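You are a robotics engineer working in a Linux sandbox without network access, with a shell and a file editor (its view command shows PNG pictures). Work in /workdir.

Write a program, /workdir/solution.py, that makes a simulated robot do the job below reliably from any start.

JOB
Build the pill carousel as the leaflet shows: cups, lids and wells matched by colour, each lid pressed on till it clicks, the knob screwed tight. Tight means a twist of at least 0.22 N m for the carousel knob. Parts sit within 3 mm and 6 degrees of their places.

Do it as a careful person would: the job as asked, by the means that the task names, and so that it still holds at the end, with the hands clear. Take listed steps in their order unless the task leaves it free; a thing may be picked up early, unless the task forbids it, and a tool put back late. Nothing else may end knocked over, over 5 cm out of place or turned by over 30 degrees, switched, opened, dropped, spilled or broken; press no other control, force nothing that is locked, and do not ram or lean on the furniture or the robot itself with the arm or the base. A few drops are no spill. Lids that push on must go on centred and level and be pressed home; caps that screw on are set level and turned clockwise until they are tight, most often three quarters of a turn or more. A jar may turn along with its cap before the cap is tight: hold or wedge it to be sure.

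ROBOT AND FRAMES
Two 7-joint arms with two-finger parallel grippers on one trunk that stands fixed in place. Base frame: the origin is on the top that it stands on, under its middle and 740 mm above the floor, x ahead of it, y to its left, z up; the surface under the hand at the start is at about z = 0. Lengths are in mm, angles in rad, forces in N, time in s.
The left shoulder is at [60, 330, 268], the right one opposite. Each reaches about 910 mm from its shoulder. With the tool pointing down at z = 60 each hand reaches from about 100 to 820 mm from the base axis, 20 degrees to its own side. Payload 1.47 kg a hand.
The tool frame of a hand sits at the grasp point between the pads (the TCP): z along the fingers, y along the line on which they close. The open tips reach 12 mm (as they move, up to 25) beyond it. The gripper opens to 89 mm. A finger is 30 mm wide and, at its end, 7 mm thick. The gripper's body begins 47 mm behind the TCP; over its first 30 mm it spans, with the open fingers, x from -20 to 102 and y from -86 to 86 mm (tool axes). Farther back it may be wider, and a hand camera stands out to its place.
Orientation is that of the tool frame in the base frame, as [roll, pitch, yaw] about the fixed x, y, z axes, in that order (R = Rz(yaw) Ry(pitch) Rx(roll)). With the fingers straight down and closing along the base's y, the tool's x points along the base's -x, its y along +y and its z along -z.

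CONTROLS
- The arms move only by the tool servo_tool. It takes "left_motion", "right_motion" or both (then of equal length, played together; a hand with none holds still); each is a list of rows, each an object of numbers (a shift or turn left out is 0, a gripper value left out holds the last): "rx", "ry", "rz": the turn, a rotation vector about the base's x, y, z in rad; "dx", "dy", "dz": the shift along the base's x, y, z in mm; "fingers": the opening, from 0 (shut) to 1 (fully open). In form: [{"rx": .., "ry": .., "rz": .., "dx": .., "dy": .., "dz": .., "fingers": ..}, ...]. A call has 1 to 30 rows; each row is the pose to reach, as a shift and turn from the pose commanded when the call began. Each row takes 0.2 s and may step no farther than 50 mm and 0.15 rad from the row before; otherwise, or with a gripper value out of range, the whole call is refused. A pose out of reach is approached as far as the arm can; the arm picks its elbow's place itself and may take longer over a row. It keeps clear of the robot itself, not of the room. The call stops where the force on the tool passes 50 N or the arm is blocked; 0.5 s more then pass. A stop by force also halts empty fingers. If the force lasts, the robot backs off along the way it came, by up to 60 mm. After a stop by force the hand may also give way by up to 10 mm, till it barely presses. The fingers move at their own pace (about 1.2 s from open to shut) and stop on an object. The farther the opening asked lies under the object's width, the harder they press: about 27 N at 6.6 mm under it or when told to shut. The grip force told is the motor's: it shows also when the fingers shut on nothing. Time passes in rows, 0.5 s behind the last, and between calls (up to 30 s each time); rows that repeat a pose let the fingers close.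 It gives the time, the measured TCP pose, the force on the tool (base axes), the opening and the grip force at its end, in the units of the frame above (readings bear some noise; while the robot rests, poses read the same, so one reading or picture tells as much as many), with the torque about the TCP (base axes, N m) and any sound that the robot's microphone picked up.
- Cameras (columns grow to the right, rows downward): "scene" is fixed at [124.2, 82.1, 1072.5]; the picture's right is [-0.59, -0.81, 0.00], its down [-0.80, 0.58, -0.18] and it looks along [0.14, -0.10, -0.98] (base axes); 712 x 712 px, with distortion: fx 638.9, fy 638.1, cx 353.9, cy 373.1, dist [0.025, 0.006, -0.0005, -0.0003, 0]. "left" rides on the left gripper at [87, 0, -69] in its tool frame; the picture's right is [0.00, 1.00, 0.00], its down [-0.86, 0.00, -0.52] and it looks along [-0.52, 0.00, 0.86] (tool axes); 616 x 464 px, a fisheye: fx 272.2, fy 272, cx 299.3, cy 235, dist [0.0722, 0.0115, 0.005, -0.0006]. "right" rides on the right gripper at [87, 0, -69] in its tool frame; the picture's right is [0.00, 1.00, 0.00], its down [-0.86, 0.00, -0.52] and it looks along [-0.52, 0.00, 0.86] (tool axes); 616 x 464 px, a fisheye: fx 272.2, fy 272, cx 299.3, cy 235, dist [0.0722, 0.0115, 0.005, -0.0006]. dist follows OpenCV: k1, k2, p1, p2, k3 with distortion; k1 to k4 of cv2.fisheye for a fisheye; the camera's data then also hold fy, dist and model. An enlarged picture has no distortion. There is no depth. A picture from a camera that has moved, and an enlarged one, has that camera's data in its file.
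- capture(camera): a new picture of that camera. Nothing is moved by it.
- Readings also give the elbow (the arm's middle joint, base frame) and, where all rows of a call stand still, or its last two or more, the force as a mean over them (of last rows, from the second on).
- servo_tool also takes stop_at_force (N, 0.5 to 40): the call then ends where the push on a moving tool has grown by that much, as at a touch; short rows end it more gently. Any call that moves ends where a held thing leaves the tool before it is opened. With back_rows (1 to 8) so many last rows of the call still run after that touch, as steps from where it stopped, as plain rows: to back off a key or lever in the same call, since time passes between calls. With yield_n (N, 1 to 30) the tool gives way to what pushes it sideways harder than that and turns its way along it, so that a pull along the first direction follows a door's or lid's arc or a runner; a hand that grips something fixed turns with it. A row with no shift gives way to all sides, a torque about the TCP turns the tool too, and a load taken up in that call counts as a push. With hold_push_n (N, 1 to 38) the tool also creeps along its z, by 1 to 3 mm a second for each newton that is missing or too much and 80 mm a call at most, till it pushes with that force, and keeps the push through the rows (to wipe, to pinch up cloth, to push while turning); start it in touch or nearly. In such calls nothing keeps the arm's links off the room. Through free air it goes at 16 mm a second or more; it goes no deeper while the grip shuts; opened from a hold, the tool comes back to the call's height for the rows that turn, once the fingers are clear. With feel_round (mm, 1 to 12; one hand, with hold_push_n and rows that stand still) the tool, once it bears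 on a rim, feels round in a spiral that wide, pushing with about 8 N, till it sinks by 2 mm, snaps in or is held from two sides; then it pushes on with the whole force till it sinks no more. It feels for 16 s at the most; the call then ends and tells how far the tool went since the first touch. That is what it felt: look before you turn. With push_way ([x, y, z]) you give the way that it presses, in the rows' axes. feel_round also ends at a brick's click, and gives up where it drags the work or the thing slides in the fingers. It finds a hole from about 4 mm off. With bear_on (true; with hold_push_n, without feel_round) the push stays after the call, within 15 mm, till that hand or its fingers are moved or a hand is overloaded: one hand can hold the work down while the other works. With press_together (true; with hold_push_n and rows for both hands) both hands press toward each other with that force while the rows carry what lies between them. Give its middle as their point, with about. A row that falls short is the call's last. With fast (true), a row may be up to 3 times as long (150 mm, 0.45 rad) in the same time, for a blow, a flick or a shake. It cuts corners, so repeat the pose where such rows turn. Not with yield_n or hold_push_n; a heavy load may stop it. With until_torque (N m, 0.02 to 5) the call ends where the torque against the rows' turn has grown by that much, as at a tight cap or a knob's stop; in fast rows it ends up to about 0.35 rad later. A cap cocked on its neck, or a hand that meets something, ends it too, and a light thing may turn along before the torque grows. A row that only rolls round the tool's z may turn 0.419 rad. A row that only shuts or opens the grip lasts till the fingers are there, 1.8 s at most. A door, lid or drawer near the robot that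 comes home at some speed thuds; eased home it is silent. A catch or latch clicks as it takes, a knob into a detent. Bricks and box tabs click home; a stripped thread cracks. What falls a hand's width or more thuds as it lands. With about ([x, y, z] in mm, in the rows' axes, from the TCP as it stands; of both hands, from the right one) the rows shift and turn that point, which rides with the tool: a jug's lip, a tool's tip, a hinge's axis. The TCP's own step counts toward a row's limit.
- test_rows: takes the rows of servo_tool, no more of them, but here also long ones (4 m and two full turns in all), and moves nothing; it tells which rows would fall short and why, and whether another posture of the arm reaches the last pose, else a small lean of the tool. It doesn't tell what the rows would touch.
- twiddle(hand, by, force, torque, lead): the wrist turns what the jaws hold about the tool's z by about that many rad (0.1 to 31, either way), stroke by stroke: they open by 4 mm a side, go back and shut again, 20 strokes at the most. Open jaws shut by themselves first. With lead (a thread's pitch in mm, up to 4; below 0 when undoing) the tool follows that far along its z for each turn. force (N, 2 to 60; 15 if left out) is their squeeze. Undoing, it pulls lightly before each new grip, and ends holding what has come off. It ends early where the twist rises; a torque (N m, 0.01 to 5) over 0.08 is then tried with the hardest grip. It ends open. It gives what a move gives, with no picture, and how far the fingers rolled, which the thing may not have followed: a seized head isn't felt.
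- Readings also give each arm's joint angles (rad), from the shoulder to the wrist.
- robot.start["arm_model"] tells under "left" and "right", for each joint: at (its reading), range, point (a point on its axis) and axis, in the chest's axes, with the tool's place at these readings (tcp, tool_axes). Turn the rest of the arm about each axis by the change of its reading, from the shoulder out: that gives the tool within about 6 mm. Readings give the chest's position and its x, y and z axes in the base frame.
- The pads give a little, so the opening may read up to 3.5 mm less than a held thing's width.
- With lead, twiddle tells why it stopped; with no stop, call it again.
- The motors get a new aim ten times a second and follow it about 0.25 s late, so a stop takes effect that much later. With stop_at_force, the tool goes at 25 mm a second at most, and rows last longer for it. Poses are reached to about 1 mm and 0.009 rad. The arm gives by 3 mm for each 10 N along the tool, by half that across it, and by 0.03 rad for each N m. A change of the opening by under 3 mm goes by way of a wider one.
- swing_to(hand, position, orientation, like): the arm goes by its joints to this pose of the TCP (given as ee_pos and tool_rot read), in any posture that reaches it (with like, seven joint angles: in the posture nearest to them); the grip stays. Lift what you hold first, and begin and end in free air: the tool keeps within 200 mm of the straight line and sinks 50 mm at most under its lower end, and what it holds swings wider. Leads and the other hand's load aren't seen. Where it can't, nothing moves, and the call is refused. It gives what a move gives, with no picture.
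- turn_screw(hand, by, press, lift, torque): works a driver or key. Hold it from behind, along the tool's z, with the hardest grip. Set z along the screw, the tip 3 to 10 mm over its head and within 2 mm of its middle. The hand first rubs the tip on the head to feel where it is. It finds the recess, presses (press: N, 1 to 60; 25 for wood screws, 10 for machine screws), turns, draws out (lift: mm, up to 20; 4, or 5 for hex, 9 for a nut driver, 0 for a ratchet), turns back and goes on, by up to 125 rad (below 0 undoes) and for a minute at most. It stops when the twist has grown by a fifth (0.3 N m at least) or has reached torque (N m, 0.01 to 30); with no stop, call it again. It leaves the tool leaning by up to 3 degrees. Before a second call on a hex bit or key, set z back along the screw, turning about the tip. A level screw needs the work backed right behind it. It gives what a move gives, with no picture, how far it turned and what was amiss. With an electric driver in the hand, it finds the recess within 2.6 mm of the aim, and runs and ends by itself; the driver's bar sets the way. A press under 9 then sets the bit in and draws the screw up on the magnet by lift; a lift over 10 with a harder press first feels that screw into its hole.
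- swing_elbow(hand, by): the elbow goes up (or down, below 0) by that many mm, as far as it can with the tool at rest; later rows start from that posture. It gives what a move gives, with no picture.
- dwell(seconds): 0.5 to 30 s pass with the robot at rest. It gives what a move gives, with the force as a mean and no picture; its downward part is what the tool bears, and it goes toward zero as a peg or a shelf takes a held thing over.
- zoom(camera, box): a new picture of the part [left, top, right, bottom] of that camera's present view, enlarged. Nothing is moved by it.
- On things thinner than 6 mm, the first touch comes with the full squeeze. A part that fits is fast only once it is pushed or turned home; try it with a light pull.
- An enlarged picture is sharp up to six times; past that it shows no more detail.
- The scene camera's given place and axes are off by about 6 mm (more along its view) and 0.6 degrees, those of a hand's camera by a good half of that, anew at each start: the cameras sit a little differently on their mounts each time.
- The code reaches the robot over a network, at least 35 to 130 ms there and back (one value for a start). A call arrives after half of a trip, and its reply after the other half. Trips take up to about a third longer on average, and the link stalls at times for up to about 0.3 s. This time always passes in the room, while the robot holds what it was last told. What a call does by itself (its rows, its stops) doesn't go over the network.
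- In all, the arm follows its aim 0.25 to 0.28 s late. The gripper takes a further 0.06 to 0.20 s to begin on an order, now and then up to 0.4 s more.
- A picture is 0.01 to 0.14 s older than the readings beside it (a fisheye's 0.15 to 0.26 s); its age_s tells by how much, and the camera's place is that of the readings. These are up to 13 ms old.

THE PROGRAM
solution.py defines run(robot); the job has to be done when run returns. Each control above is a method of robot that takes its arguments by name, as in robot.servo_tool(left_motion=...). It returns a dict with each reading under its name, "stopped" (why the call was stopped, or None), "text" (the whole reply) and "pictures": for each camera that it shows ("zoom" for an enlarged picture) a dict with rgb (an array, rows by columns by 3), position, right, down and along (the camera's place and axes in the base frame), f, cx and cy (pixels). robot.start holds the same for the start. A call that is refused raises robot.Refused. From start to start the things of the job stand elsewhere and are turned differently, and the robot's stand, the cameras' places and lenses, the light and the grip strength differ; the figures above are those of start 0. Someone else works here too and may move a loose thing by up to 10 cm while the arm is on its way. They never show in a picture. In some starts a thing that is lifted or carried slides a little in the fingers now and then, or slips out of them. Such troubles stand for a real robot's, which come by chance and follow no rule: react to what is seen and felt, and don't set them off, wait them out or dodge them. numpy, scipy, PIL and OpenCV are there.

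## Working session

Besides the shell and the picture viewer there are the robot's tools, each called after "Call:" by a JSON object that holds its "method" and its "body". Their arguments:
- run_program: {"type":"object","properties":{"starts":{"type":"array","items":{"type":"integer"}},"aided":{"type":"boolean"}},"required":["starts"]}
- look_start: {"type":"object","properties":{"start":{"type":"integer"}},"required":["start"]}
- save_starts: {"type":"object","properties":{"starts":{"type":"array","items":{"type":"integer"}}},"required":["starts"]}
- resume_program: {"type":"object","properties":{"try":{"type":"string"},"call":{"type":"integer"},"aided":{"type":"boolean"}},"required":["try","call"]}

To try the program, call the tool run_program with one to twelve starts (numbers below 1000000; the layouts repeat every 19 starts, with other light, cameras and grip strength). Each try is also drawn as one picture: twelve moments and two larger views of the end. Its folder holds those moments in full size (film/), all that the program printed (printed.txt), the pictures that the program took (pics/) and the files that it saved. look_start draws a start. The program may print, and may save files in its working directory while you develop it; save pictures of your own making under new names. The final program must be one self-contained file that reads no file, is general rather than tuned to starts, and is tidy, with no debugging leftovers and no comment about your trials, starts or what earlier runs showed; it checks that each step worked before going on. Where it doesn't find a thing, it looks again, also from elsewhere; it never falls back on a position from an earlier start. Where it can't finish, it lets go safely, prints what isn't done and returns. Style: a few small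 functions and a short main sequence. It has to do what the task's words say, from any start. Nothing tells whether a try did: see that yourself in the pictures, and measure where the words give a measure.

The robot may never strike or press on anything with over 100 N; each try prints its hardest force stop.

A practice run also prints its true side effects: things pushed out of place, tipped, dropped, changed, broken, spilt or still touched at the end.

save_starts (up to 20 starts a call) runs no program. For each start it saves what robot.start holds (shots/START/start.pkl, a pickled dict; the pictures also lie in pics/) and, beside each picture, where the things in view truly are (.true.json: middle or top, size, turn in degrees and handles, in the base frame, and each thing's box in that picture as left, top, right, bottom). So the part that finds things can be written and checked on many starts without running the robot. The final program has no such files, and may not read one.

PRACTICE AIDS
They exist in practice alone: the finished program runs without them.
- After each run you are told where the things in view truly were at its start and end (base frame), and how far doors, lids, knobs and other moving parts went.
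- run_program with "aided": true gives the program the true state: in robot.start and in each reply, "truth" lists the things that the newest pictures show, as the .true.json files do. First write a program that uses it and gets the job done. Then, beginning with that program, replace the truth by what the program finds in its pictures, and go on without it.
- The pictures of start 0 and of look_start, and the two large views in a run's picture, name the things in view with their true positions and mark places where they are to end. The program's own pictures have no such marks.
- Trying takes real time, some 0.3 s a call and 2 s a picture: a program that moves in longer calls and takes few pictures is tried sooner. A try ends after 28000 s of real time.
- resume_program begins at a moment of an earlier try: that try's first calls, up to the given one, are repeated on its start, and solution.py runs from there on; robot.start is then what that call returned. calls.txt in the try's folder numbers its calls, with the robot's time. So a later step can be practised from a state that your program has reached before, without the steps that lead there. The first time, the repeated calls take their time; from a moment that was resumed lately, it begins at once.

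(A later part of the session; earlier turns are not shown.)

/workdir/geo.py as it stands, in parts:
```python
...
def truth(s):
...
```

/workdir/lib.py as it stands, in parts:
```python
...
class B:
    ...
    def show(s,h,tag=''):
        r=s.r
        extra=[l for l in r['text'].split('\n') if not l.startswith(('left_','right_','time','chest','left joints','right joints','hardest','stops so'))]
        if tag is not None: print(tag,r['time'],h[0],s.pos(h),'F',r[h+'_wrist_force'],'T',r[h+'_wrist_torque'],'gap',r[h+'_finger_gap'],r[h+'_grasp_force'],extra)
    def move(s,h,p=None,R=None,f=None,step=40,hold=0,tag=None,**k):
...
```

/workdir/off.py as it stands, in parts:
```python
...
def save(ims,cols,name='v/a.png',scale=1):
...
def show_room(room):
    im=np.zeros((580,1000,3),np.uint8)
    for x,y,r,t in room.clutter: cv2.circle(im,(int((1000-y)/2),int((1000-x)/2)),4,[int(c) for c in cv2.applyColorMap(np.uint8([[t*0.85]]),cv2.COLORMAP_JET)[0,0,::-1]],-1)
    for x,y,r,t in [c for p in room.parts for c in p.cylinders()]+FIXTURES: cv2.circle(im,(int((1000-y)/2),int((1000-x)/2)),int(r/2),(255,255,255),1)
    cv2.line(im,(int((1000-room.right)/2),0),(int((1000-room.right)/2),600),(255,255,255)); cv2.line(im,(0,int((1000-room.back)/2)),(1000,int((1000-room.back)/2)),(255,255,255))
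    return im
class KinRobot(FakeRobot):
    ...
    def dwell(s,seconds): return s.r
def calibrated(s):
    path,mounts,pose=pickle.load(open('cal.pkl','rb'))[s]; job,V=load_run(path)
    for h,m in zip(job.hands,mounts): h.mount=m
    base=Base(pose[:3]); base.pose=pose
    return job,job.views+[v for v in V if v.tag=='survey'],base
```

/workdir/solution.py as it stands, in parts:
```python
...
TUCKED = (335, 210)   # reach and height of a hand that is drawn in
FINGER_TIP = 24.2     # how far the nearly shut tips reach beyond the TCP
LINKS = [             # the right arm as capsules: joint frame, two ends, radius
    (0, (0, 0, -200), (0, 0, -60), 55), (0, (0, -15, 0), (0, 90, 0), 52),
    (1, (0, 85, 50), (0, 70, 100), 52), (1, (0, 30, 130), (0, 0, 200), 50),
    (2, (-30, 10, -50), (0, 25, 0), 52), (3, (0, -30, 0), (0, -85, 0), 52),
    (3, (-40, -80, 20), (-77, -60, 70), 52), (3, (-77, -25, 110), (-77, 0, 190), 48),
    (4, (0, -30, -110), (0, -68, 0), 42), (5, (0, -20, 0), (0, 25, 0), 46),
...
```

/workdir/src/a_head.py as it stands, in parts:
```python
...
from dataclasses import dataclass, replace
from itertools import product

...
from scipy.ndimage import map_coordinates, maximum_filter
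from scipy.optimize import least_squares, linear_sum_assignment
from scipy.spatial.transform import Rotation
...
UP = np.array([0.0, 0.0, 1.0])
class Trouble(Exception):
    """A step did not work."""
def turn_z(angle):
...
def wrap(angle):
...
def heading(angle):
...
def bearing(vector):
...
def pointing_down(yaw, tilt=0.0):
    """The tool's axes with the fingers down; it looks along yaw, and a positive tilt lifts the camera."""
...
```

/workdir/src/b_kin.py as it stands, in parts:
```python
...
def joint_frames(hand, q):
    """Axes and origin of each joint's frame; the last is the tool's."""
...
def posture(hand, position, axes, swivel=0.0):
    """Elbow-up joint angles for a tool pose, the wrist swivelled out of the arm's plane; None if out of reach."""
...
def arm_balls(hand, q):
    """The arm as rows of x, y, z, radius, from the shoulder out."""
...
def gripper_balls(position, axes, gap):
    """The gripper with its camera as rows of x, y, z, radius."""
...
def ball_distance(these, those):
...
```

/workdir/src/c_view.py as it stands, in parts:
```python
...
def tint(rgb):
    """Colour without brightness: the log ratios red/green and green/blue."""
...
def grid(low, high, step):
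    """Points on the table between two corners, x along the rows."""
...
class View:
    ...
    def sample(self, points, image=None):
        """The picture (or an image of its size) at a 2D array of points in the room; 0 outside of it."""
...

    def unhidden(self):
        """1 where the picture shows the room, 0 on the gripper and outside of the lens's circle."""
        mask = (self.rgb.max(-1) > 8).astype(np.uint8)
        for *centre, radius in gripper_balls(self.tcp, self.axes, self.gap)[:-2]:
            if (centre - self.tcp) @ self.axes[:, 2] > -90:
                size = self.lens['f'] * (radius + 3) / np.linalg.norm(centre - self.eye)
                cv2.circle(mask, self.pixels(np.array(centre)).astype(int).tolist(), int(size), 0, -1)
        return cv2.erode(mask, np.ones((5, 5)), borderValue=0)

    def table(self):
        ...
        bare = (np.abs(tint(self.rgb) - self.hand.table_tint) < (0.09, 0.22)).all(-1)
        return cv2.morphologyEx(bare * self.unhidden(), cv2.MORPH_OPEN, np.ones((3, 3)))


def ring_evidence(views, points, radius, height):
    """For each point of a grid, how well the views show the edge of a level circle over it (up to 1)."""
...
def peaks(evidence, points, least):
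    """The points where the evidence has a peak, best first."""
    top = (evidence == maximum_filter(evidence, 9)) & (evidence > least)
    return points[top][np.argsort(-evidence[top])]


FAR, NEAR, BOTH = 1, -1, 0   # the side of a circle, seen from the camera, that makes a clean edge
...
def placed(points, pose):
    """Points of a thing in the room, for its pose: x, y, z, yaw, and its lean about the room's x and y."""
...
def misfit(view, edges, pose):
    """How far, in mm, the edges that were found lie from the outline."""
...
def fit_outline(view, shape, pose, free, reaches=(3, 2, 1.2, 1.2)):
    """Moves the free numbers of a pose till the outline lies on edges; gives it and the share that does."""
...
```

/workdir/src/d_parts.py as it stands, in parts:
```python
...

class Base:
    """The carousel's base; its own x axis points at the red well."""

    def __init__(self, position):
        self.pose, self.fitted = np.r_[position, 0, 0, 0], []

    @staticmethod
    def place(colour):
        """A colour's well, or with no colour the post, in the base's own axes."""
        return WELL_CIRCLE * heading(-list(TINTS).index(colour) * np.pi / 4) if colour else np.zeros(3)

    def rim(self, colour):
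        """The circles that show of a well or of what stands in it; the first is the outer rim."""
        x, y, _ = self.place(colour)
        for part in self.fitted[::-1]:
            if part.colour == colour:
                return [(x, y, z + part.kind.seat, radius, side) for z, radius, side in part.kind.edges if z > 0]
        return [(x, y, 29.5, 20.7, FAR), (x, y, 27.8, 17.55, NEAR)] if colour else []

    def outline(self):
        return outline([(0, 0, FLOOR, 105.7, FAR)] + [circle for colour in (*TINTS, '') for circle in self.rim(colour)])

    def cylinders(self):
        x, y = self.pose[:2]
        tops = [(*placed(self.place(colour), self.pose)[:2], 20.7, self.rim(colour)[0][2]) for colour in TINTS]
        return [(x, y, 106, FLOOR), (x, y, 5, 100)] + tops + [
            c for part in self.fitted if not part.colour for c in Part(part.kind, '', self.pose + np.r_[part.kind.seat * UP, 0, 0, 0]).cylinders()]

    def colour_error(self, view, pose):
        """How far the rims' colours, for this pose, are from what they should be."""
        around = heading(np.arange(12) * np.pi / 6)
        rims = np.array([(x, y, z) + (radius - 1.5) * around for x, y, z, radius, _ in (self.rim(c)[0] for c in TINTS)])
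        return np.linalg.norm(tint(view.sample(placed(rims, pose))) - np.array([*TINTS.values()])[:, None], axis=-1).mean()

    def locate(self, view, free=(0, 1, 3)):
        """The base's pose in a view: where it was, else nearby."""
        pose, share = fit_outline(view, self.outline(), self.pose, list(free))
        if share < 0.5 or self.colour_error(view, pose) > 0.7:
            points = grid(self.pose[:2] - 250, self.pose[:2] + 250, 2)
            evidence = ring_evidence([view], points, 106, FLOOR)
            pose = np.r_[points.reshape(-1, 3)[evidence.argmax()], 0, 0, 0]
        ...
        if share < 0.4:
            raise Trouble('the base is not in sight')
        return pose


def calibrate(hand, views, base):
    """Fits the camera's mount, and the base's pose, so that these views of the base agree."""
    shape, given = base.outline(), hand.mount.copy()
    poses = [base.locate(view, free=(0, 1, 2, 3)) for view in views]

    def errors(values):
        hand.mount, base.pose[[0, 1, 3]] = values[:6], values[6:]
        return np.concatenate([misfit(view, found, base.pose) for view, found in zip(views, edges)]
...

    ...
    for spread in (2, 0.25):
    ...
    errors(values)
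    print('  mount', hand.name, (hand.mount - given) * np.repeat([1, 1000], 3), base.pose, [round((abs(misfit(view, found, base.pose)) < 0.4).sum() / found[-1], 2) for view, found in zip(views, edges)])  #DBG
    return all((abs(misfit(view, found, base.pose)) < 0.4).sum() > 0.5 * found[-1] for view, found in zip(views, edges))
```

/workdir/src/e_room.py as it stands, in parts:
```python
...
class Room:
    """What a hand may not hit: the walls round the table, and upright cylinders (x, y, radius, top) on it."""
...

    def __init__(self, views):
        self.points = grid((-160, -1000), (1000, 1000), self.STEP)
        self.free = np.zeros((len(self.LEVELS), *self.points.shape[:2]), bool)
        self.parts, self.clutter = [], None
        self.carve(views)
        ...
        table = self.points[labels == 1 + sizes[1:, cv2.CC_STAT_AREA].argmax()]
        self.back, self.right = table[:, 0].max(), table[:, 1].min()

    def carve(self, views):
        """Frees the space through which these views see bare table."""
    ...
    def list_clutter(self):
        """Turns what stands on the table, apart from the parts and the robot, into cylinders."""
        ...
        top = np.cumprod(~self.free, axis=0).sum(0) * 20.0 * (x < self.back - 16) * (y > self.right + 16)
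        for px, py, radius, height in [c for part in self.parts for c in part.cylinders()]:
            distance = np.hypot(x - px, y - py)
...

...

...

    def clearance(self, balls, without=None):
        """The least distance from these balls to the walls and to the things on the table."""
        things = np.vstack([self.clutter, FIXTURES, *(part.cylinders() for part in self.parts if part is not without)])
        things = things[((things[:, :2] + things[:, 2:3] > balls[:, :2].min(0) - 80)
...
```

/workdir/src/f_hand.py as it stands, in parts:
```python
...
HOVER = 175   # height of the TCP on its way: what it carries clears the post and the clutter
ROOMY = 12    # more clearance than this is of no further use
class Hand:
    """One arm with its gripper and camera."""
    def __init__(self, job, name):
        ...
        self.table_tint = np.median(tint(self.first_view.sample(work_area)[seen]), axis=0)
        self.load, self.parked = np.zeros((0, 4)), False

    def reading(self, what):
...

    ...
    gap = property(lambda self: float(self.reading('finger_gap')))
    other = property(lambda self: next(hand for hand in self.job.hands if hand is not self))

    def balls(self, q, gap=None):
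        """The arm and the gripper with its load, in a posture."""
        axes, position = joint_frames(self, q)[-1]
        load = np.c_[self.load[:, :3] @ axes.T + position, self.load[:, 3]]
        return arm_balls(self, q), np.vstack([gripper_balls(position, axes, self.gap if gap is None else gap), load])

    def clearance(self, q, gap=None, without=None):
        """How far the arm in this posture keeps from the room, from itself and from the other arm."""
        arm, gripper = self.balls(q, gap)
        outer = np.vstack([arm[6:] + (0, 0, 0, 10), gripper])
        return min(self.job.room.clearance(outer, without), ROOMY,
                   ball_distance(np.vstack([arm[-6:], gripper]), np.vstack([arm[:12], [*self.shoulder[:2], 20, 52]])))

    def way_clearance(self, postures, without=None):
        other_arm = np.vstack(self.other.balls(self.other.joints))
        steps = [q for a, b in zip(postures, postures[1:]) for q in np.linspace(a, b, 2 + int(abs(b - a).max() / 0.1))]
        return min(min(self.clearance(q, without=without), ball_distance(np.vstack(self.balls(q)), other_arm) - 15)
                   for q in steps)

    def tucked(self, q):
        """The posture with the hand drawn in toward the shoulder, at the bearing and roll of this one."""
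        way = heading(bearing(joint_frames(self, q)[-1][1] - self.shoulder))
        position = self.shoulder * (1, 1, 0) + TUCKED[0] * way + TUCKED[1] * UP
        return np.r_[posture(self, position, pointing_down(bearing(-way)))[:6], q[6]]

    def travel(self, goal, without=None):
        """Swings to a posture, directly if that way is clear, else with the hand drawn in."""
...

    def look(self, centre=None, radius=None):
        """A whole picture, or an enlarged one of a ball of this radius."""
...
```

View /workdir/v/a.png

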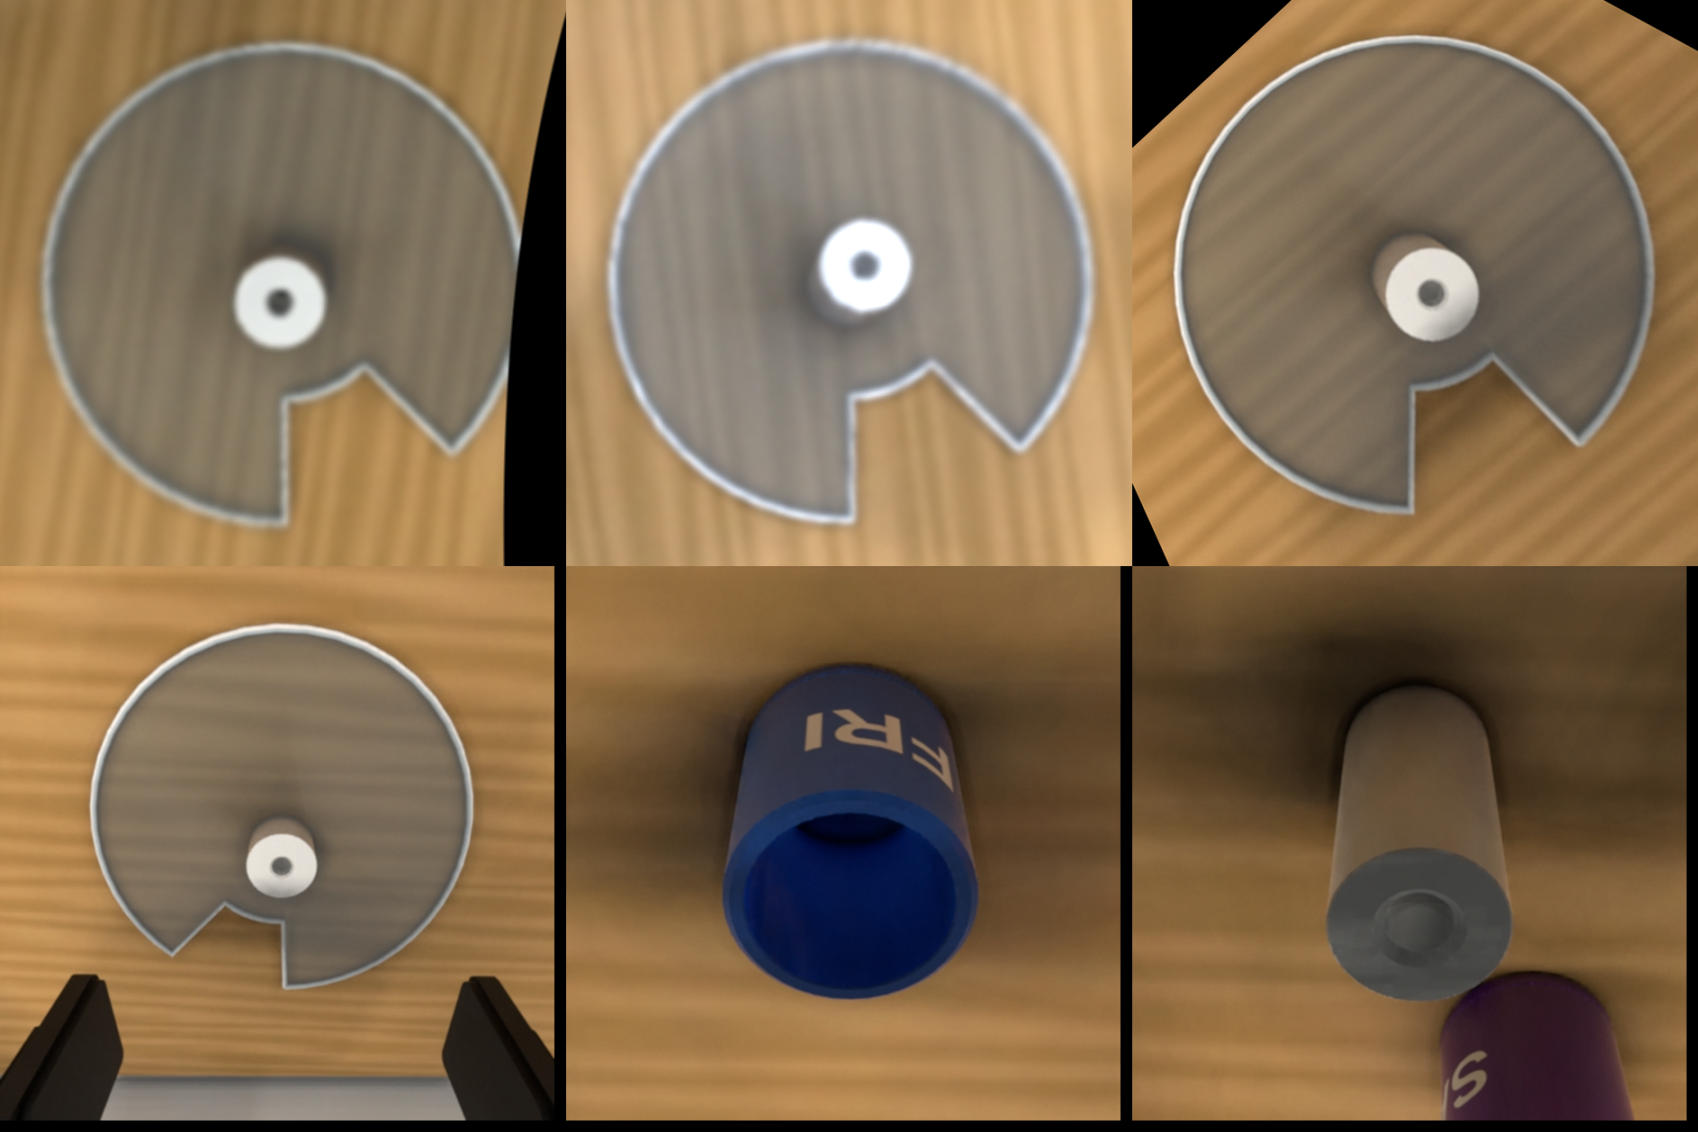

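```bash
cd /workdir && python - <<'E'
s=open('src/d_parts.py').read()
a=s.index("TINTS = "); b=s.index("class Base:")
s=s[:a]+'''SHADES = {   # tint, and brightness against the table; the colours in the wells' order, clockwise
    'red': (1.3, 0.1, -0.2), 'orange': (0.65, 1.15, 0.05), 'yellow': (0.15, 1.55, 0.25), 'green': (-1.0, 0.7, -0.3),
    'blue': (-0.6, -0.65, -0.1), 'purple': (0.55, -0.8, -0.15), 'pink': (0.45, -0.2, 0.4), 'grey': (0, -0.03, -0.1),
    'white': (0, 0, 0.7), 'black': (-0.03, -0.07, -1.0)}
COLOURS = list(SHADES)[:8]
WELL_CIRCLE, FLOOR, POST_TOP = 68, 14, 100
COVER_RADIUS, NOTCH_HALF = 92, np.pi / 8


@dataclass(frozen=True)
class Kind:
    name: str
    radius: float   # of its top, where it is gripped
    height: float
    tips: float     # how far over its underside the finger tips stay
    entry: float    # height of its underside where it meets what it goes into or onto
    seat: float     # the same in its place
    edges: tuple    # height, radius and clean side of the circles that outline it


CUP = Kind('cup', 17, 42, 21, 30, FLOOR, ((41, 17, FAR), (42, 14, NEAR), (1, 17, NEAR)))
LID = Kind('lid', 20.3, 13, 2.3, 56, 46, ((12.5, 20.1, FAR), (13, 19.8, NEAR), (0, 20.1, NEAR)))
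SLEEVE = Kind('sleeve', 12, 52, 30, POST_TOP, FLOOR, ((52, 12, BOTH), (0, 12, NEAR)))
COVER = Kind('cover', 16, 25, 7, POST_TOP, 66, ((25, 16, BOTH),))
KNOB = Kind('knob', 16.7, 21, 6, POST_TOP, 98.4, ((21, 16.7, FAR), (0, 16.7, NEAR)))


def shade(view, centre, radius):
    """Tint and brightness of a level ring in a view, against the table round it."""
    around = heading(np.arange(24) * np.pi / 12)[None]
    ring, table = view.sample(centre + radius * around)[0], view.sample(centre * (1, 1, 0) + (radius + 28) * around)[0]
    return np.r_[np.median(tint(ring), axis=0) - view.hand.white, np.log((np.median(ring.mean(1)) + 1) / (np.median(table.mean(1)) + 1))]


@dataclass(eq=False)
class Part:
    kind: Kind
    colour: str
    pose: np.ndarray = None   # of the middle of its underside; the cover's yaw points at its notch

    def __str__(self):
        return f'the {self.colour} {self.kind.name}'

    def outline(self):
        return outline([(0, 0, *edge) for edge in self.kind.edges])

    def cylinders(self):
        if self.pose is None:
            return []
        x, y, z = self.pose[:3]
        return [(x, y, self.kind.radius, z + self.kind.height)] + [(x, y, COVER_RADIUS, z + 4)] * (self.kind is COVER)

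    def colour_error(self, views, foot):
        """How far the look of a top over this foot is from this part's."""
        centre, radius = foot + self.kind.height * UP, self.kind.radius - (1.5 if self.kind is CUP else 4)
        shades = [shade(view, centre, radius) for view in views
                  if view.sample(centre[None, None], view.unhidden) and np.linalg.norm(view.eye - centre) < 750]
        return np.linalg.norm((np.median(shades, axis=0) - SHADES[self.colour]) * (1, 1, 0.6)) if shades else 9

    def notch(self, view, pose):
        """The yaw at which the light rim of the cover's notch shows best."""
        def brightness(shift, yaw):
            sides = [np.linspace(46, 88, 15)[:, None] * heading(angle) + shift * heading(angle + np.pi / 2) + 2 * UP
                     for angle in (-NOTCH_HALF, NOTCH_HALF)]
            return np.log(view.sample(placed(np.array(sides), np.r_[pose[:3], yaw, pose[4:]])).min(-1) + 10)

        return max(np.radians(np.arange(-180, 180, 0.5)), key=lambda yaw: np.clip(
            brightness(0, yaw) - np.maximum(brightness(-2.5, yaw), brightness(2.5, yaw)), -0.1, 0.2).sum())

    def locate(self, view, pose, free=(0, 1)):
        """The part's exact pose in a close view, near this pose; None if it is not there."""
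        for shift in (0, 0, 0), (4, 0, 0), (-4, 0, 0), (0, 4, 0), (0, -4, 0):
            found, share = fit_outline(view, self.outline(), pose + np.r_[shift, 0, 0, 0], list(free))
            error = self.colour_error([view], found[:3])
            self.note = (round(float(share), 2), round(float(error), 2))  #DBG
            if share > 0.5 and error < 1:
                found[3] = self.notch(view, found) if self.kind is COVER else 0
                return found
        return None


def find_parts(views, wanted, known, points):
    """Gives the wanted parts the places on this grid that suit their shape and colour best, apart from known ones."""
    offers, taken = [], [cylinder for thing in known for cylinder in thing.cylinders()]
    for kind in {part.kind for part in wanted}:
        evidence = ring_evidence(views, points, *((COVER_RADIUS, 2) if kind is COVER else (kind.radius, kind.height)))
        for strength, foot in peaks(evidence, points, 0.3)[:40]:
            offers += [(strength - 0.5 * part.colour_error(views, foot), part, foot) for part in wanted if part.kind is kind]
    for merit, part, foot in sorted(offers, key=lambda offer: -offer[0]):
        if merit > 0.1 and part.pose is None and all(np.hypot(x - foot[0], y - foot[1]) > r + 10 for x, y, r, _ in taken):
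            part.pose = np.r_[foot, 0, 0, 0]
            taken += part.cylinders()
            part.merit = merit  #DBG


'''+s[b:]
a=s.index("class Base:"); b=s.index("def calibrate")
s=s[:a]+'''class Base:
    """The carousel's base with the parts fitted to it; its own x axis points at the red well."""

    def __init__(self, position):
        self.pose, self.fitted = np.r_[position, 0, 0, 0], []

    @staticmethod
    def spot(colour):
        """The well of a colour, or else the post, in the base's own axes."""
        return WELL_CIRCLE * heading(-COLOURS.index(colour) * np.pi / 4) if colour in COLOURS else np.zeros(3)

    def seat(self, part):
        """The pose in which a part belongs."""
        return np.r_[placed(self.spot(part.colour) + part.kind.seat * UP, self.pose), self.pose[3:]]

    def rim(self, colour):
        """The circles that show of a well or the post, or of what is on it; the first is the outer rim."""
        x, y, _ = self.spot(colour)
        for part in self.fitted[::-1]:
            if part.colour == colour:
                return [(x, y, z + part.kind.seat, radius, side) for z, radius, side in part.kind.edges if z > 5]
        return [(x, y, 29.5, 20.7, FAR), (x, y, 27.8, 17.55, NEAR)] if colour in COLOURS else []

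    def outline(self):
        return outline([(0, 0, FLOOR, 105.7, FAR)] + [circle for colour in (*COLOURS, 'white') for circle in self.rim(colour)])

    def cylinders(self):
        wells = [(*placed(self.spot(colour), self.pose)[:2], 20.7, 30) for colour in COLOURS]
        on_it = [cylinder for part in self.fitted for cylinder in replace(part, pose=self.seat(part)).cylinders()]
        return [(*self.pose[:2], 106, FLOOR), (*self.pose[:2], 5, POST_TOP)] + wells + on_it

    def colour_error(self, view, pose):
        """How far the rims' colours, for this pose, are from what they should be."""
        around = heading(np.arange(12) * np.pi / 6)
        rims = np.array([(x, y, z) + (radius - 1.5) * around for x, y, z, radius, _ in (self.rim(c)[0] for c in COLOURS)])
        tints = np.array([SHADES[colour][:2] for colour in COLOURS])[:, None]
        return np.linalg.norm(tint(view.sample(placed(rims, pose))) - view.hand.white - tints, axis=-1).mean()

    def locate(self, view, free=(0, 1, 3)):
        """The base's pose in a view: where it was, else nearby; None if it is not in sight."""
        pose, share = fit_outline(view, self.outline(), self.pose, list(free))
        if share < 0.7 or self.colour_error(view, pose) > 0.7:
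            points = grid(self.pose[:2] - 250, self.pose[:2] + 250, 2)
            anew = np.r_[points.reshape(-1, 3)[ring_evidence([view], points, 106, FLOOR).argmax()], 0, 0, 0]
            anew, _ = fit_outline(view, outline([(0, 0, FLOOR, 105.7, FAR)]), anew, [k for k in free if k < 3], (5, 3))
            anew[3] = min(np.radians(np.arange(-180, 180)), key=lambda yaw: self.colour_error(view, np.r_[anew[:3], yaw, 0, 0]))
            pose, share = max((pose, share), fit_outline(view, self.outline(), anew, list(free), (2, 1.5, 1.2, 1.2)),
                              key=lambda fit: fit[1] - self.colour_error(view, fit[0]))
        self.note = (round(float(share), 2), round(float(self.colour_error(view, pose)), 2))  #DBG
        return pose if share > 0.4 else None


'''+s[b:]
s=s.replace("""    poses = [base.locate(view, free=(0, 1, 2, 3)) for view in views]
""","""    poses = [base.locate(view, free=(0, 1, 2, 3)) for view in views]
    if len(views) < 3 or any(pose is None for pose in poses):
        return False
""")
s=s.replace("""    return all((abs(misfit(view, found, base.pose)) < 0.4).sum() > 0.5 * found[-1] for view, found in zip(views, edges))
""","""    hand.white = np.median(tint(views[0].sample(placed(30 * heading(np.arange(24.0))[None] + FLOOR * UP, base.pose))[0]), axis=0)
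    return all((abs(misfit(view, found, base.pose)) < 0.4).sum() > 0.5 * found[-1] for view, found in zip(views, edges))
""").replace("[round((abs(misfit(view, found, base.pose)) < 0.4).sum() / found[-1], 2) for view, found in zip(views, edges)])","np.array([(abs(misfit(view, found, base.pose)) < 0.4).sum() / found[-1] for view, found in zip(views, edges)]))")
open('src/d_parts.py','w').write(s)

s=open('src/c_view.py').read()
s=s.replace("    def unhidden(self):","    @cached_property\n    def unhidden(self):").replace("unhidden()","unhidden")
s=s.replace("""    \"\"\"The points where the evidence has a peak, best first.\"\"\"
    top = (evidence == maximum_filter(evidence, 9)) & (evidence > least)
    return points[top][np.argsort(-evidence[top])]""","""    \"\"\"The evidence's peaks and their points, best first.\"\"\"
    top = (evidence == maximum_filter(evidence, 9)) & (evidence > least)
    return sorted(zip(evidence[top], points[top]), key=lambda peak: -peak[0])""")
open('src/c_view.py','w').write(s)
s=open('src/a_head.py').read()
s=s.replace("from itertools import product","from functools import cached_property\nfrom itertools import product").replace(", linear_sum_assignment","")
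open('src/a_head.py','w').write(s)

s=open('src/e_room.py').read()
s=s.replace("def __init__(self, views):","def __init__(self, views, things):").replace("self.parts, self.clutter = [], None","self.things, self.clutter = things, None").replace("[c for part in self.parts for c in part.cylinders()]","[c for thing in self.things for c in thing.cylinders()]")
s=s.replace("*(part.cylinders() for part in self.parts if part is not without)])","*(c for thing in self.things if thing is not without for c in thing.cylinders())])")
s=s.replace("table[:, 1].min()\n","table[:, 1].min()\n        self.list_clutter()\n")
open('src/e_room.py','w').write(s)

s=open('src/f_hand.py').read()
s=s.replace("unhidden()","unhidden")
s=s.replace("""        self.load, self.parked = np.zeros((0, 4)), False
""","""        self.white = np.zeros(2)
        self.held, self.grip = None, None   # the part in the hand, and its place and yaw against the tool
        self.rest = self.joints             # the posture in which this arm waits while the other works
""")
s=s.replace("""    other = property(""","""    yaw = property(lambda self: bearing(-self.axes[:, 0]))
    other = property(""")
a=s.index("    def balls("); b=s.index("    def tucked")
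s=s[:a]+'''    def balls(self, q, gap=None):
        """The arm and the gripper in a posture."""
        axes, position = joint_frames(self, q)[-1]
        return np.vstack([arm_balls(self, q), gripper_balls(position, axes, self.gap if gap is None else gap)])

    def load_balls(self, q):
        """What the hand holds, in a posture."""
        axes, position = joint_frames(self, q)[-1]
        foot, radius = position + axes @ self.grip[:3], self.held.kind.radius
        rim = [np.r_[foot + (COVER_RADIUS - 5) * heading(angle), 8] for angle in np.arange(0, 6.2, 0.25)]
        return np.array([np.r_[foot + radius * UP / 2, radius]] + rim * (self.held.kind is COVER))

    def clearance(self, q, gap=None, without=None):
        """How far the arm in this posture keeps from the room, from itself and from the other arm."""
        balls = self.balls(q, gap)
        balls[:3 * len(LINKS), 3] += 8
        return min(ROOMY, self.job.room.clearance(balls[6:], without), ball_distance(balls[27:], balls[:12]) + 8,
                   ball_distance(balls, self.other.balls(self.other.rest)) - 5)

    def way_clearance(self, postures):
        steps = [q for a, b in zip(postures, postures[1:]) for q in np.linspace(a, b, 2 + int(abs(b - a).max() / 0.08))]
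        return min([self.clearance(q) for q in steps] + [self.job.room.clearance(self.load_balls(q)) for q in steps if self.held])

'''+s[b:]
a=s.index("    def travel("); b=s.index("    def look(")
s=s[:a]+'''    def travel(self, goal):
        """Swings to a posture, directly if that way is clear, else with the hand drawn in."""
        self.other.retire()
        start = self.joints
        enough = min(self.way_clearance([start, start]), self.way_clearance([goal, goal]), 9) - 4
        out, back = self.tucked(start), self.tucked(goal)
        ways = [goal], [out, goal], [back, goal], [out, back, goal]
        way = next((way for way in ways if self.way_clearance([start, *way]) > enough), None)
        if way is None:
            raise Trouble(f'the {self.name} arm has no clear way')
        for q in way:
            axes, position = joint_frames(self, q)[-1]
            self.job.call('swing_to', hand=self.name, position=position.tolist(), like=q.tolist(),
                          orientation=Rotation.from_matrix(axes).as_euler('xyz').tolist())
            if abs(self.joints - q).max() > 0.3: print('  swing', self.name, q, self.joints, len(way), self.job.reply['stopped'])  #DBG
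            if np.linalg.norm(self.position - position) > 10:
                raise Trouble(f'the {self.name} arm stopped on its way')

    def visit(self, position, yaw):
        """Goes to a pose with the fingers down, if it is clear; tells whether it did."""
        q = posture(self, position, pointing_down(yaw))
        if q is not None and self.clearance(q) > 5:
            self.travel(q)
            return True
        return False

    def choose_rest(self):
        """Waits from now on with the hand drawn in, as far to its own side as the walls allow."""
        for way in heading(-self.side * np.arange(0.7, -0.5, -0.1)):
            q = posture(self, self.shoulder * (1, 1, 0) + TUCKED[0] * way + TUCKED[1] * UP, pointing_down(bearing(-way)))
            if self.job.room.clearance(self.balls(q)[6:]) > 20:
                self.travel(q)
                break
        self.rest = self.joints

    def retire(self):
        if abs(self.joints - self.rest).max() > 0.1:
            self.travel(self.rest)
            self.rest = self.joints

    def move(self, position=None, axes=None, gap=None, step=40, pause=0, **options):
        """Moves the TCP in a straight line, in rows of this step, and sets the opening; gives the reply."""
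        shift = np.zeros(3) if position is None else position - self.position
        turn = np.zeros(3) if axes is None else Rotation.from_matrix(axes @ self.axes.T).as_rotvec()
        count = int(np.clip(max(np.linalg.norm(shift) / step, np.linalg.norm(turn) / 0.12) + 1, 1, 30 - pause))
        rows = [dict(zip(('dx', 'dy', 'dz', 'rx', 'ry', 'rz'), (np.r_[shift, turn] * min(k / count, 1)).tolist()))
                for k in range(1, count + pause + 1)]
        if gap is not None:
            rows = [dict(row, fingers=min(gap / 89, 1)) for row in rows]
        return self.job.call('servo_tool', **{f'{self.name}_motion': rows}, **options)

    def lift(self):
        self.move(np.r_[self.position[:2], max(HOVER, self.position[2])])

'''+s[b:]
open('src/f_hand.py','w').write(s)
E
cat > src/g_job.py <<'E'
class Job:
    """The robot, its latest readings and what it knows of the table."""

    def __init__(self, robot):
        self.robot, self.reply, self.settled = robot, robot.start, True
        self.hands = [Hand(self, 'right'), Hand(self, 'left')]
        self.base, self.room = None, Room([hand.first_view for hand in self.hands], [])
        order = 'green yellow orange red grey pink purple blue'.split()
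        self.loose = [Part(kind, colour) for kind in (CUP, LID) for colour in order]
        self.loose += [Part(SLEEVE, 'white'), Part(COVER, 'white'), Part(KNOB, 'black')]
        self.log = []  #DBG

    def call(self, control, **arguments):
        try:
            self.reply, self.settled = getattr(self.robot, control)(**arguments), control == 'dwell'
        except self.robot.Refused as refusal:
            raise Trouble(f'{control} was refused: {refusal}') from None
        for line in self.reply['text'].split('\n'):  #DBG
            if not line.startswith(('left_', 'right_', 'time', 'chest', 'left joints', 'right joints', 'hardest', 'stops so')) and 'grew' not in line: print('   >', self.reply['time'], control, line[:200])  #DBG
        return self.reply

    def settle(self):
        if not self.settled:
            self.call('dwell', seconds=0.5)

    def table_grid(self):
        return grid((-130, self.room.right), (self.room.back, self.base.pose[1] + 620), 2)


E
cat > src/h_steps.py <<'E'
# ---------------------------------------------------------------- looking round

def look_round(hand):
    """Whole pictures from high over this arm's side of the table, the last from its resting place."""
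    views = []
    for inward, reach, look in (1.0, TUCKED[0], np.pi), (0.2, 420, 1.6):
        way = hand.side * inward
        if hand.visit(hand.shoulder * (1, 1, 0) + reach * heading(way) + TUCKED[1] * UP, way - hand.side * look):
            views.append(hand.look())
    hand.retire()
    return views + [hand.look()]


def look_at_base(hand, base):
    """Close views of the base from several sides and heights, and whole pictures from the higher ones."""
    close, whole = [], []
    for turn, aside, height in (0, 50, 250), (1.6, -50, HOVER), (-1.0, -50, HOVER), (-2.4, 50, 220):
        yaw = bearing(hand.shoulder - base.pose[:3]) + turn
        inward = heading(bearing(hand.shoulder - base.pose[:3]))
        if any(hand.visit(base.pose[:3] + aside * heading(yaw + np.pi / 2) + nearer * inward + height * UP, yaw)
               for nearer in (0, 50, 100)):
            close.append(hand.look(base.pose[:3] + FLOOR * UP, 115))
            whole += [hand.look()] if height > HOVER else []
    return close, whole


def survey(job):
    """Finds the base, calibrates both cameras on it, and finds the loose parts and the clutter."""
    views, points = [hand.first_view for hand in job.hands], grid((50, job.room.right), (job.room.back, 500), 3)
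    for hand in job.hands:
        hand.choose_rest()
    for hand in job.hands:
        views += look_round(hand)
    job.room = Room(views, [])
    for hand in job.hands:
        for attempt in range(3):
            if job.base is None or attempt:
                recent = look_round(hand) if attempt else views
                job.base = Base(points.reshape(-1, 3)[ring_evidence(recent, points, 106, FLOOR).argmax()])
            close, whole = look_at_base(hand, job.base)
            if calibrate(hand, close, job.base):
                break
        else:
            raise Trouble(f'the {hand.name} camera does not find the base')
        views += whole
    find_parts(views, job.loose, [job.base], job.table_grid())
    job.room = Room(views, [job.base, *job.loose])
    job.log += [dump(view, 'survey') for view in views]  #DBG
    print('  found', ' '.join(f'{p.colour[:2]}{p.kind.name[0]}:' + (f'{p.merit:.2f}' if p.pose is not None else 'NONE') for p in job.loose))  #DBG


def search(job, part):
    """Looks for a part that is not where it was thought to be: from where the hands are, then from elsewhere."""
    part.pose = None
    others = [thing for thing in job.room.things if thing is not part]
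    working = [hand for hand in job.hands if abs(hand.joints - hand.rest).max() > 0.1]
    views = []
    for take in ([lambda hand=hand: [hand.look()] for hand in working]
                 + [lambda hand=hand: look_round(hand) for hand in job.hands]
                 + [lambda hand=hand: look_at_base(hand, job.base)[1] for hand in job.hands]):
        views += take()
        find_parts(views, [part], others, job.table_grid())
        if part.pose is not None:
            print('  search found', part, part.pose, len(views), part.merit)  #DBG
            return
    raise Trouble(f'{part} is not to be found')


# ---------------------------------------------------------------- taking a part

YAWS = np.radians(np.arange(0, 360, 15))


def grasp_pose(kind, foot, yaw, tilt):
    """The tool's pose that grips a part standing on this foot."""
    axes = pointing_down(yaw, tilt)
    tips = foot + (kind.tips + 15 * abs(np.sin(tilt))) * UP + 18 * axes[:, 2] * (1, 1, 0)
    return tips - FINGER_TIP * axes[:, 2], axes


def approaches(hand, part, pose, tilt=0.0):
    """The clear ways down to a part in this pose: for each yaw's index, its cost and the posture above it."""
    ways = {}
    for (index, yaw), swivel in product(enumerate(YAWS + pose[3]), (0, 0.4, -0.4, 0.8, -0.8)):
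        position, axes = grasp_pose(part.kind, pose[:3], yaw, tilt)
        if index in ways and ways[index][0] < 6 * abs(swivel) - ROOMY + 2:
            continue
        low, high = (posture(hand, np.r_[position[:2], z], axes, swivel) for z in (position[2], HOVER))
        if low is not None and high is not None:
            room = min(hand.clearance(q, 2 * part.kind.radius + 14, part) for q in (low, (low + high) / 2, high))
            cost = 6 * abs(swivel) + 0.5 * abs(high[6]) - room
            if room > 1.5 and (index not in ways or cost < ways[index][0]):
                ways[index] = cost, high
    return ways


def plan_carry(job, part, goal, tilt):
    """The cheapest way to carry a part to a pose with this tilt: its cost, the hand and the posture to start from."""
    plans = []
    for hand in job.hands:
        takes = approaches(hand, part, part.pose, tilt)
        puts = approaches(hand, part, goal, tilt) if takes else {}
        effort = np.linalg.norm(part.pose[:3] - hand.shoulder) / 100 + 2 * (abs(hand.joints - hand.rest).max() < 0.1)
        plans += [(takes[a][0] + puts[b][0] + effort, hand, takes[a][1]) for a, b in product(takes, puts)
                  if a == b or part.kind is not COVER]
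    return min(plans, key=lambda plan: plan[0], default=None)


def free_spots(job, part):
    """Poses on the table with room round them and in easy reach, the nearest to the part first."""
    points = grid((180, job.room.right), (520, job.base.pose[1] + 420), 25).reshape(-1, 3)
    radius = max(r for _, _, r, _ in Part(part.kind, part.colour, np.zeros(6)).cylinders())
    spots = [point for point in points if min(np.linalg.norm(point[:2] - hand.shoulder[:2]) for hand in job.hands) > 270
             and min(job.room.clearance(np.array([[*point[:2], z, radius]]), part) for z in (5, 60)) > 32]
    here = job.base.pose[:3] if part.pose is None else part.pose[:3]
    return [np.r_[spot, 0, 0, 0] for spot in sorted(spots, key=lambda spot: np.linalg.norm(spot - here))]


def choose_carry(job, part):
    """Hand, posture and goal for the next carry: to its seat if a hand can do that upright, else to a free spot."""
    plan = plan_carry(job, part, job.base.seat(part), 0)
    if plan and plan[0] < 0:
        return *plan[1:], None
    plans = [(*plan, None)] if plan else []
    for tilt in 0, -0.25, 0.25, -0.45, 0.45, -0.6, 0.6:
        for spot in free_spots(job, part)[:12:4]:
            aside = plan_carry(job, part, spot, tilt)
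            if aside and plan_carry(job, replace(part, pose=spot), job.base.seat(part), 0):
                plans.append((aside[0] + 6 + 10 * abs(tilt), *aside[1:], spot))
                break
    if not plans:
        raise Trouble(f'no hand can reach {part}')
    return min(plans, key=lambda plan: plan[0])[1:]


def check_held(hand, part):
    if not -4 < hand.gap - 2 * part.kind.radius < 2:
        hand.held = None
        raise Trouble(f'{part} is not in the fingers')


def take(job, part):
    """Picks a part up; gives the hand, and the free spot to set it on if it cannot go to its seat at once."""
    for _ in range(4):
        if part.pose is None:
            search(job, part)
        hand, above, spot = choose_carry(job, part)
        hand.travel(above)
        view = hand.look(part.pose[:3] + part.kind.height * UP / 2, 105 if part.kind is COVER else 45)
        planned, part.pose = part.pose, part.locate(view, part.pose)
        job.log.append(dump(view, 'take', part, planned))  #DBG
        if part.pose is not None and (part.kind is not COVER or abs(wrap(part.pose[3] - planned[3])) < 0.1):
            break
        print('  not there', part, planned, part.pose, part.note)  #DBG
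    else:
        raise Trouble(f'{part} is not where it seems to be')
    axes = joint_frames(hand, above)[-1][0]
    position, _ = grasp_pose(part.kind, part.pose[:3], bearing(-axes[:, 0]), -np.arcsin(-axes[2, 0]))
    opening = 2 * part.kind.radius + 14
    hand.move(position + (part.kind.height - part.kind.tips + 10) * UP, axes, opening, pause=2)
    if hand.move(position, axes, step=4, stop_at_force=6)['stopped']:
        raise Trouble(f'the fingers met something on the way down to {part}')
    hand.move(gap=0)
    check_held(hand, part)
    across = hand.axes[:, 1] * ((part.pose[:3] - hand.position) @ hand.axes[:, 1])
    hand.held, hand.grip = part, np.r_[(part.pose[:3] - across - hand.position) @ hand.axes, part.pose[3] - hand.yaw]
    print(f'{job.reply["time"]:.0f} take', part, hand.name, part.pose[:4], part.note, 'tilt %.2f' % np.arcsin(axes[2, 0]), 'gap', hand.gap, 'grip', hand.grip[:3], 'across %.1f' % np.linalg.norm(across), spot)  #DBG
    part.pose = None
    hand.lift()
    check_held(hand, part)
    return hand, spot


def go_above(hand, goal):
    """Carries the held part over a pose, with the tilt that it was taken with."""
    part = hand.held
    ways = approaches(hand, part, goal, np.arcsin(hand.axes[2, 0]) if abs(hand.axes[2, 0]) > 0.1 else 0)
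    if part.kind is COVER and goal[2] > 0:
        index = round(-hand.grip[3] / YAWS[1]) % len(YAWS)
        ways = {index: ways[index]} if index in ways else {}
    if not ways:
        raise Trouble(f'the {hand.name} hand has no room to put {part} down')
    hand.travel(min(ways.values(), key=lambda way: way[0] + 0.5 * abs(way[1][6] - hand.joints[6]))[1])
    check_held(hand, part)


def let_go(hand):
    hand.move(gap=hand.gap + 13, pause=2)
    hand.held = None
    hand.lift()


def set_down(hand, spot):
    """Sets the held part on a free spot of the table."""
    part = hand.held
    go_above(hand, spot)
    position = spot[:3] - hand.axes @ hand.grip[:3]
    hand.move(position + 12 * UP)
    hand.move(position - 2 * UP, step=2, stop_at_force=3)
    part.pose = np.r_[spot[:3], hand.yaw + hand.grip[3], 0, 0]
    let_go(hand)


# ---------------------------------------------------------------- fitting a part

def look_for_base(job, hand):
    """Locates the base from where the hand is; gives the view."""
    for view in (hand.look(job.base.pose[:3] + 35 * UP, radius) for radius in (112, 260)):
        pose = job.base.locate(view)
        job.log.append(dump(view, 'base', None, job.base.pose, len(job.base.fitted)))  #DBG
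        if pose is not None:
            job.base.pose = pose
            return view
    raise Trouble('the base is not in sight')


def aim(job, hand):
    """Goes over the held part's seat and measures both; gives the tool's pose that has the part seated."""
    part, base = hand.held, job.base
    for _ in range(3):
        planned = base.seat(part)
        go_above(hand, planned)
        view = look_for_base(job, hand)
        seat = base.seat(part)
        if np.linalg.norm(seat[:2] - planned[:2]) < 10 and abs(wrap(seat[3] - planned[3])) < 0.1:
            break
    if part.kind is LID:
        cup = fit_outline(view, outline(base.rim(part.colour)), base.pose, [0, 1], (1.5, 1))[0]
        print('     cup off', cup[:2] - base.pose[:2])  #DBG
        seat[:2] += cup[:2] - base.pose[:2]
    expected = np.r_[hand.position + hand.axes @ hand.grip[:3], hand.yaw + hand.grip[3], 0, 0]
    view = hand.look(expected[:3] + part.kind.height * UP / 2, 100 if part.kind is COVER else 38)
    job.log.append(dump(view, 'held', part, expected))  #DBG
    pose = part.locate(view, expected, free=(0, 1, 2, 4, 5))
    print('     base', base.pose[[0, 1, 3]], base.note, 'held', part.note, None if pose is None else np.r_[(pose[:3] - expected[:3]) @ hand.axes, np.degrees(np.r_[pose[4:], 0] @ hand.axes)[:2]])  #DBG
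    pose = expected  #DBG
    turn = turn_z(wrap(seat[3] - pose[3]) * (part.kind is COVER))
    return seat[:3] - turn @ (pose[:3] - hand.position), turn @ hand.axes


def insert(job, hand):
    """Lowers the held part into or onto its seat and presses it home."""
    part, kind = hand.held, hand.held.kind
    position, axes = aim(job, hand)
    axes = pointing_down(bearing(-axes[:, 0]))
    over = position + (kind.entry - kind.seat + 4) * UP
    hand.move(over, axes)
    hand.move(over - UP, axes)
    reply = hand.move(position - (4 if kind is LID else 1.5) * UP, axes, step=2, stop_at_force=15 if kind is LID else 5)
    print('     in', hand.position - position, hand.reading('wrist_force'), bool(reply['stopped']))  #DBG
    if hand.position[2] - position[2] > 1.5:
        reply = hand.move(pause=8, hold_push_n=10, feel_round=3)
        print('     felt', hand.position - position, hand.reading('wrist_force'))  #DBG
    if hand.position[2] - position[2] > 2:
        raise Trouble(f'{part} does not go home')


def fit(job, part):
    for _ in range(3):
        hand, spot = take(job, part)
        if spot is None:
            break
        set_down(hand, spot)
    insert(job, hand)
    job.loose.remove(part)
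    job.base.fitted.append(part)
    if part.kind is not KNOB:
        let_go(hand)
    return hand


E
cat > src/z_exp.py <<'E'
def dump(v, tag, part=None, pose=None, fitted=None):
    return dict(tag=tag, hand=v.hand.name, tcp=v.tcp, axes=v.axes, gap=v.gap, lens=v.lens, part=part and (part.kind.name, part.colour), pose=None if pose is None else pose.copy(), fitted=fitted)
def run(robot):
    t0 = time.time()
    job = Job(robot)
    try:
        survey(job)
        while job.loose:
            hand = fit(job, job.loose[0])
    except Trouble as trouble:
        print('TROUBLE', trouble)
    finally:
        print(job.reply['time'], time.time() - t0)
        pickle.dump(dict(start=robot.start, views=job.log, mounts={h.name: (h.mount, h.white) for h in job.hands}, base=job.base.pose), open('views.pkl', 'wb'))
E
cat > t_plan.py <<'E'
from off import *
import sys,time
ims=[]
for s in map(int,sys.argv[1:]):
    job,V,base=calibrated(s); job.base=base; T=geo.truth(s); job.robot=KinRobot(job.robot.start)
    for h in job.hands: h.choose_rest()
    t=time.time(); find_parts(V,job.loose,[base],job.table_grid()); job.room=Room(V,[base,*job.loose]); ims.append(show_room(job.room))
    print(s,round(time.time()-t,1),' '.join(f'{p.colour[:2]}{p.kind.name[0]}:' + (f'{p.merit:.2f}' if p.pose is not None else 'NONE') for p in job.loose))
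    for p in list(job.loose):
        t=time.time()
        try:
            hand,q,spot=choose_carry(job,p); ax=joint_frames(hand,q)[-1][0]
            c=plan_carry(job,p,base.seat(p) if spot is None else spot,np.arcsin(ax[2,0]))[0]
            print(f'{p.colour[:2]}{p.kind.name[0]}',hand.name[0],round(c),'' if spot is None else (p.pose[:2],round(float(np.arcsin(ax[2,0])),2),spot[:2]),f'{time.time()-t:.1f}s',end=' | ')
        except Trouble as e: print(e,p.pose)
        p.pose=None; base.fitted.append(p)
    print()
save(ims,2,scale=0.9)
E
sed -i 's/for h,m in zip(job.hands,mounts)/for h,m in zip(job.hands[::-1],mounts)/; s/job.views+\[v/[h.first_view for h in job.hands]+[v/; s/room.parts/room.things/' off.py; export OMP_NUM_THREADS=1; python t_plan.py 7 3 4 11
```

```text
7 8.4 grc:0.62 yec:0.65 orc:0.67 rec:0.28 grc:0.79 pic:0.73 puc:0.61 blc:0.72 grl:0.71 yel:0.77 orl:0.63 rel:0.88 grl:0.75 pil:0.79 pul:0.83 bll:0.60 whs:0.79 whc:0.56 blk:0.78
grc l -14  1.6s | yec l -13  2.5s | orc l -13  2.2s | rec l -17 (array([ -8., 216.]), 0.45, array([255., 141.])) 15.9s | grc l -19 (array([168., 186.]), -0.25, array([255., 141.])) 13.8s | pic l -19 (array([206., 292.]), -0.45, array([330., 291.])) 13.7s | puc l -10  3.0s | blc r -8  1.7s | grl r -19 (array([ 152., -278.]), -0.6, array([ 305., -484.])) 10.7s | yel r -13  2.2s | orl r -19 (array([ 206., -404.]), -0.25, array([ 305., -484.])) 10.1s | rel r -18 (array([ 180., -172.]), -0.25, array([ 355., -234.])) 18.1s | grl r -14  1.1s | pil r -14  2.3s | pul r -15  2.3s | no hand can reach the blue lid [ 134. -430.    0.    0.    0.    0.]
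whs r -17  1.6s | whc l -16  1.0s | blk r -16 (array([  28., -236.]), -0.45, array([ 305., -209.])) 12.9s | 
3 10.5 grc:0.72 yec:0.58 orc:0.59 rec:0.66 grc:0.77 pic:0.75 puc:0.71 blc:0.77 grl:0.79 yel:0.81 orl:0.77 rel:0.84 grl:0.77 pil:0.78 pul:0.80 bll:0.70 whs:0.74 whc:0.40 blk:0.74
grc l -12  1.0s | yec l -13  2.1s | orc l -12  2.1s | rec r -7  1.9s | grc l -13  2.2s | pic l -13  1.9s | puc r -13  2.2s | blc l -11  2.0s | grl l -2  2.0s | yel r -11  1.9s | orl r -14  1.2s | rel r -14  2.5s | grl r -12  1.2s | pil r -13  2.1s | pul l -2  1.4s | bll r -19 (array([ 118., -438.]), -0.45, array([ 230., -540.])) 9.9s | whs r -14 (array([98., 46.]), -0.25, array([180.,  35.])) 22.7s | whc l -14  0.5s | blk r -19 (array([ 260., -380.]), -0.25, array([ 330., -390.])) 9.9s | 
4 9.5 grc:0.57 yec:0.68 orc:0.68 rec:0.43 grc:0.64 pic:0.74 puc:0.59 blc:0.72 grl:0.83 yel:0.78 orl:0.72 rel:0.86 grl:0.84 pil:0.83 pul:0.87 bll:0.77 whs:0.76 whc:0.52 blk:0.80
grc l -13  0.8s | yec l -14  1.8s | orc l -12  2.1s | rec l -19 (array([148., 410.]), -0.45, array([330., 306.])) 8.7s | grc l -19 (array([186., 302.]), -0.45, array([330., 306.])) 12.0s | pic l -14  1.1s | puc l -13  2.4s | blc l -10  2.0s | grl l -14  2.5s | yel r -13  2.0s | orl r -14  1.4s | rel r -14  2.4s | grl r -14  3.0s | pil r -13  2.4s | pul r -14  2.5s | bll r -19 (array([ 188., -350.]), -0.45, array([ 330., -344.])) 10.7s | whs l -11  1.4s | whc l -14  0.5s | blk l -16  1.1s | 
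11 9.7 grc:0.70 yec:0.45 orc:0.52 rec:0.57 grc:0.80 pic:0.74 puc:0.65 blc:0.67 grl:0.85 yel:0.77 orl:0.72 rel:0.82 grl:0.75 pil:0.81 pul:0.81 bll:0.80 whs:0.72 whc:0.53 blk:0.72
grc l -13  1.5s | yec l -14  1.9s | orc l -13  2.1s | rec l -18 (array([236., 374.]), -0.25, array([330., 406.])) 8.9s | grc l -14  2.2s | pic l -13  1.2s | puc l -19 (array([192., 234.]), -0.25, array([305., 206.])) 14.7s | blc l -10  1.2s | grl l -14  2.2s | yel r -12  2.7s | orl r -14  2.4s | rel r -14  2.5s | grl r -13  1.2s | pil l -12  2.8s | pul r -12  3.1s | bll l -10  1.8s | whs l -16  1.2s | whc l -15  0.5s | blk l -16  1.3s | 
```

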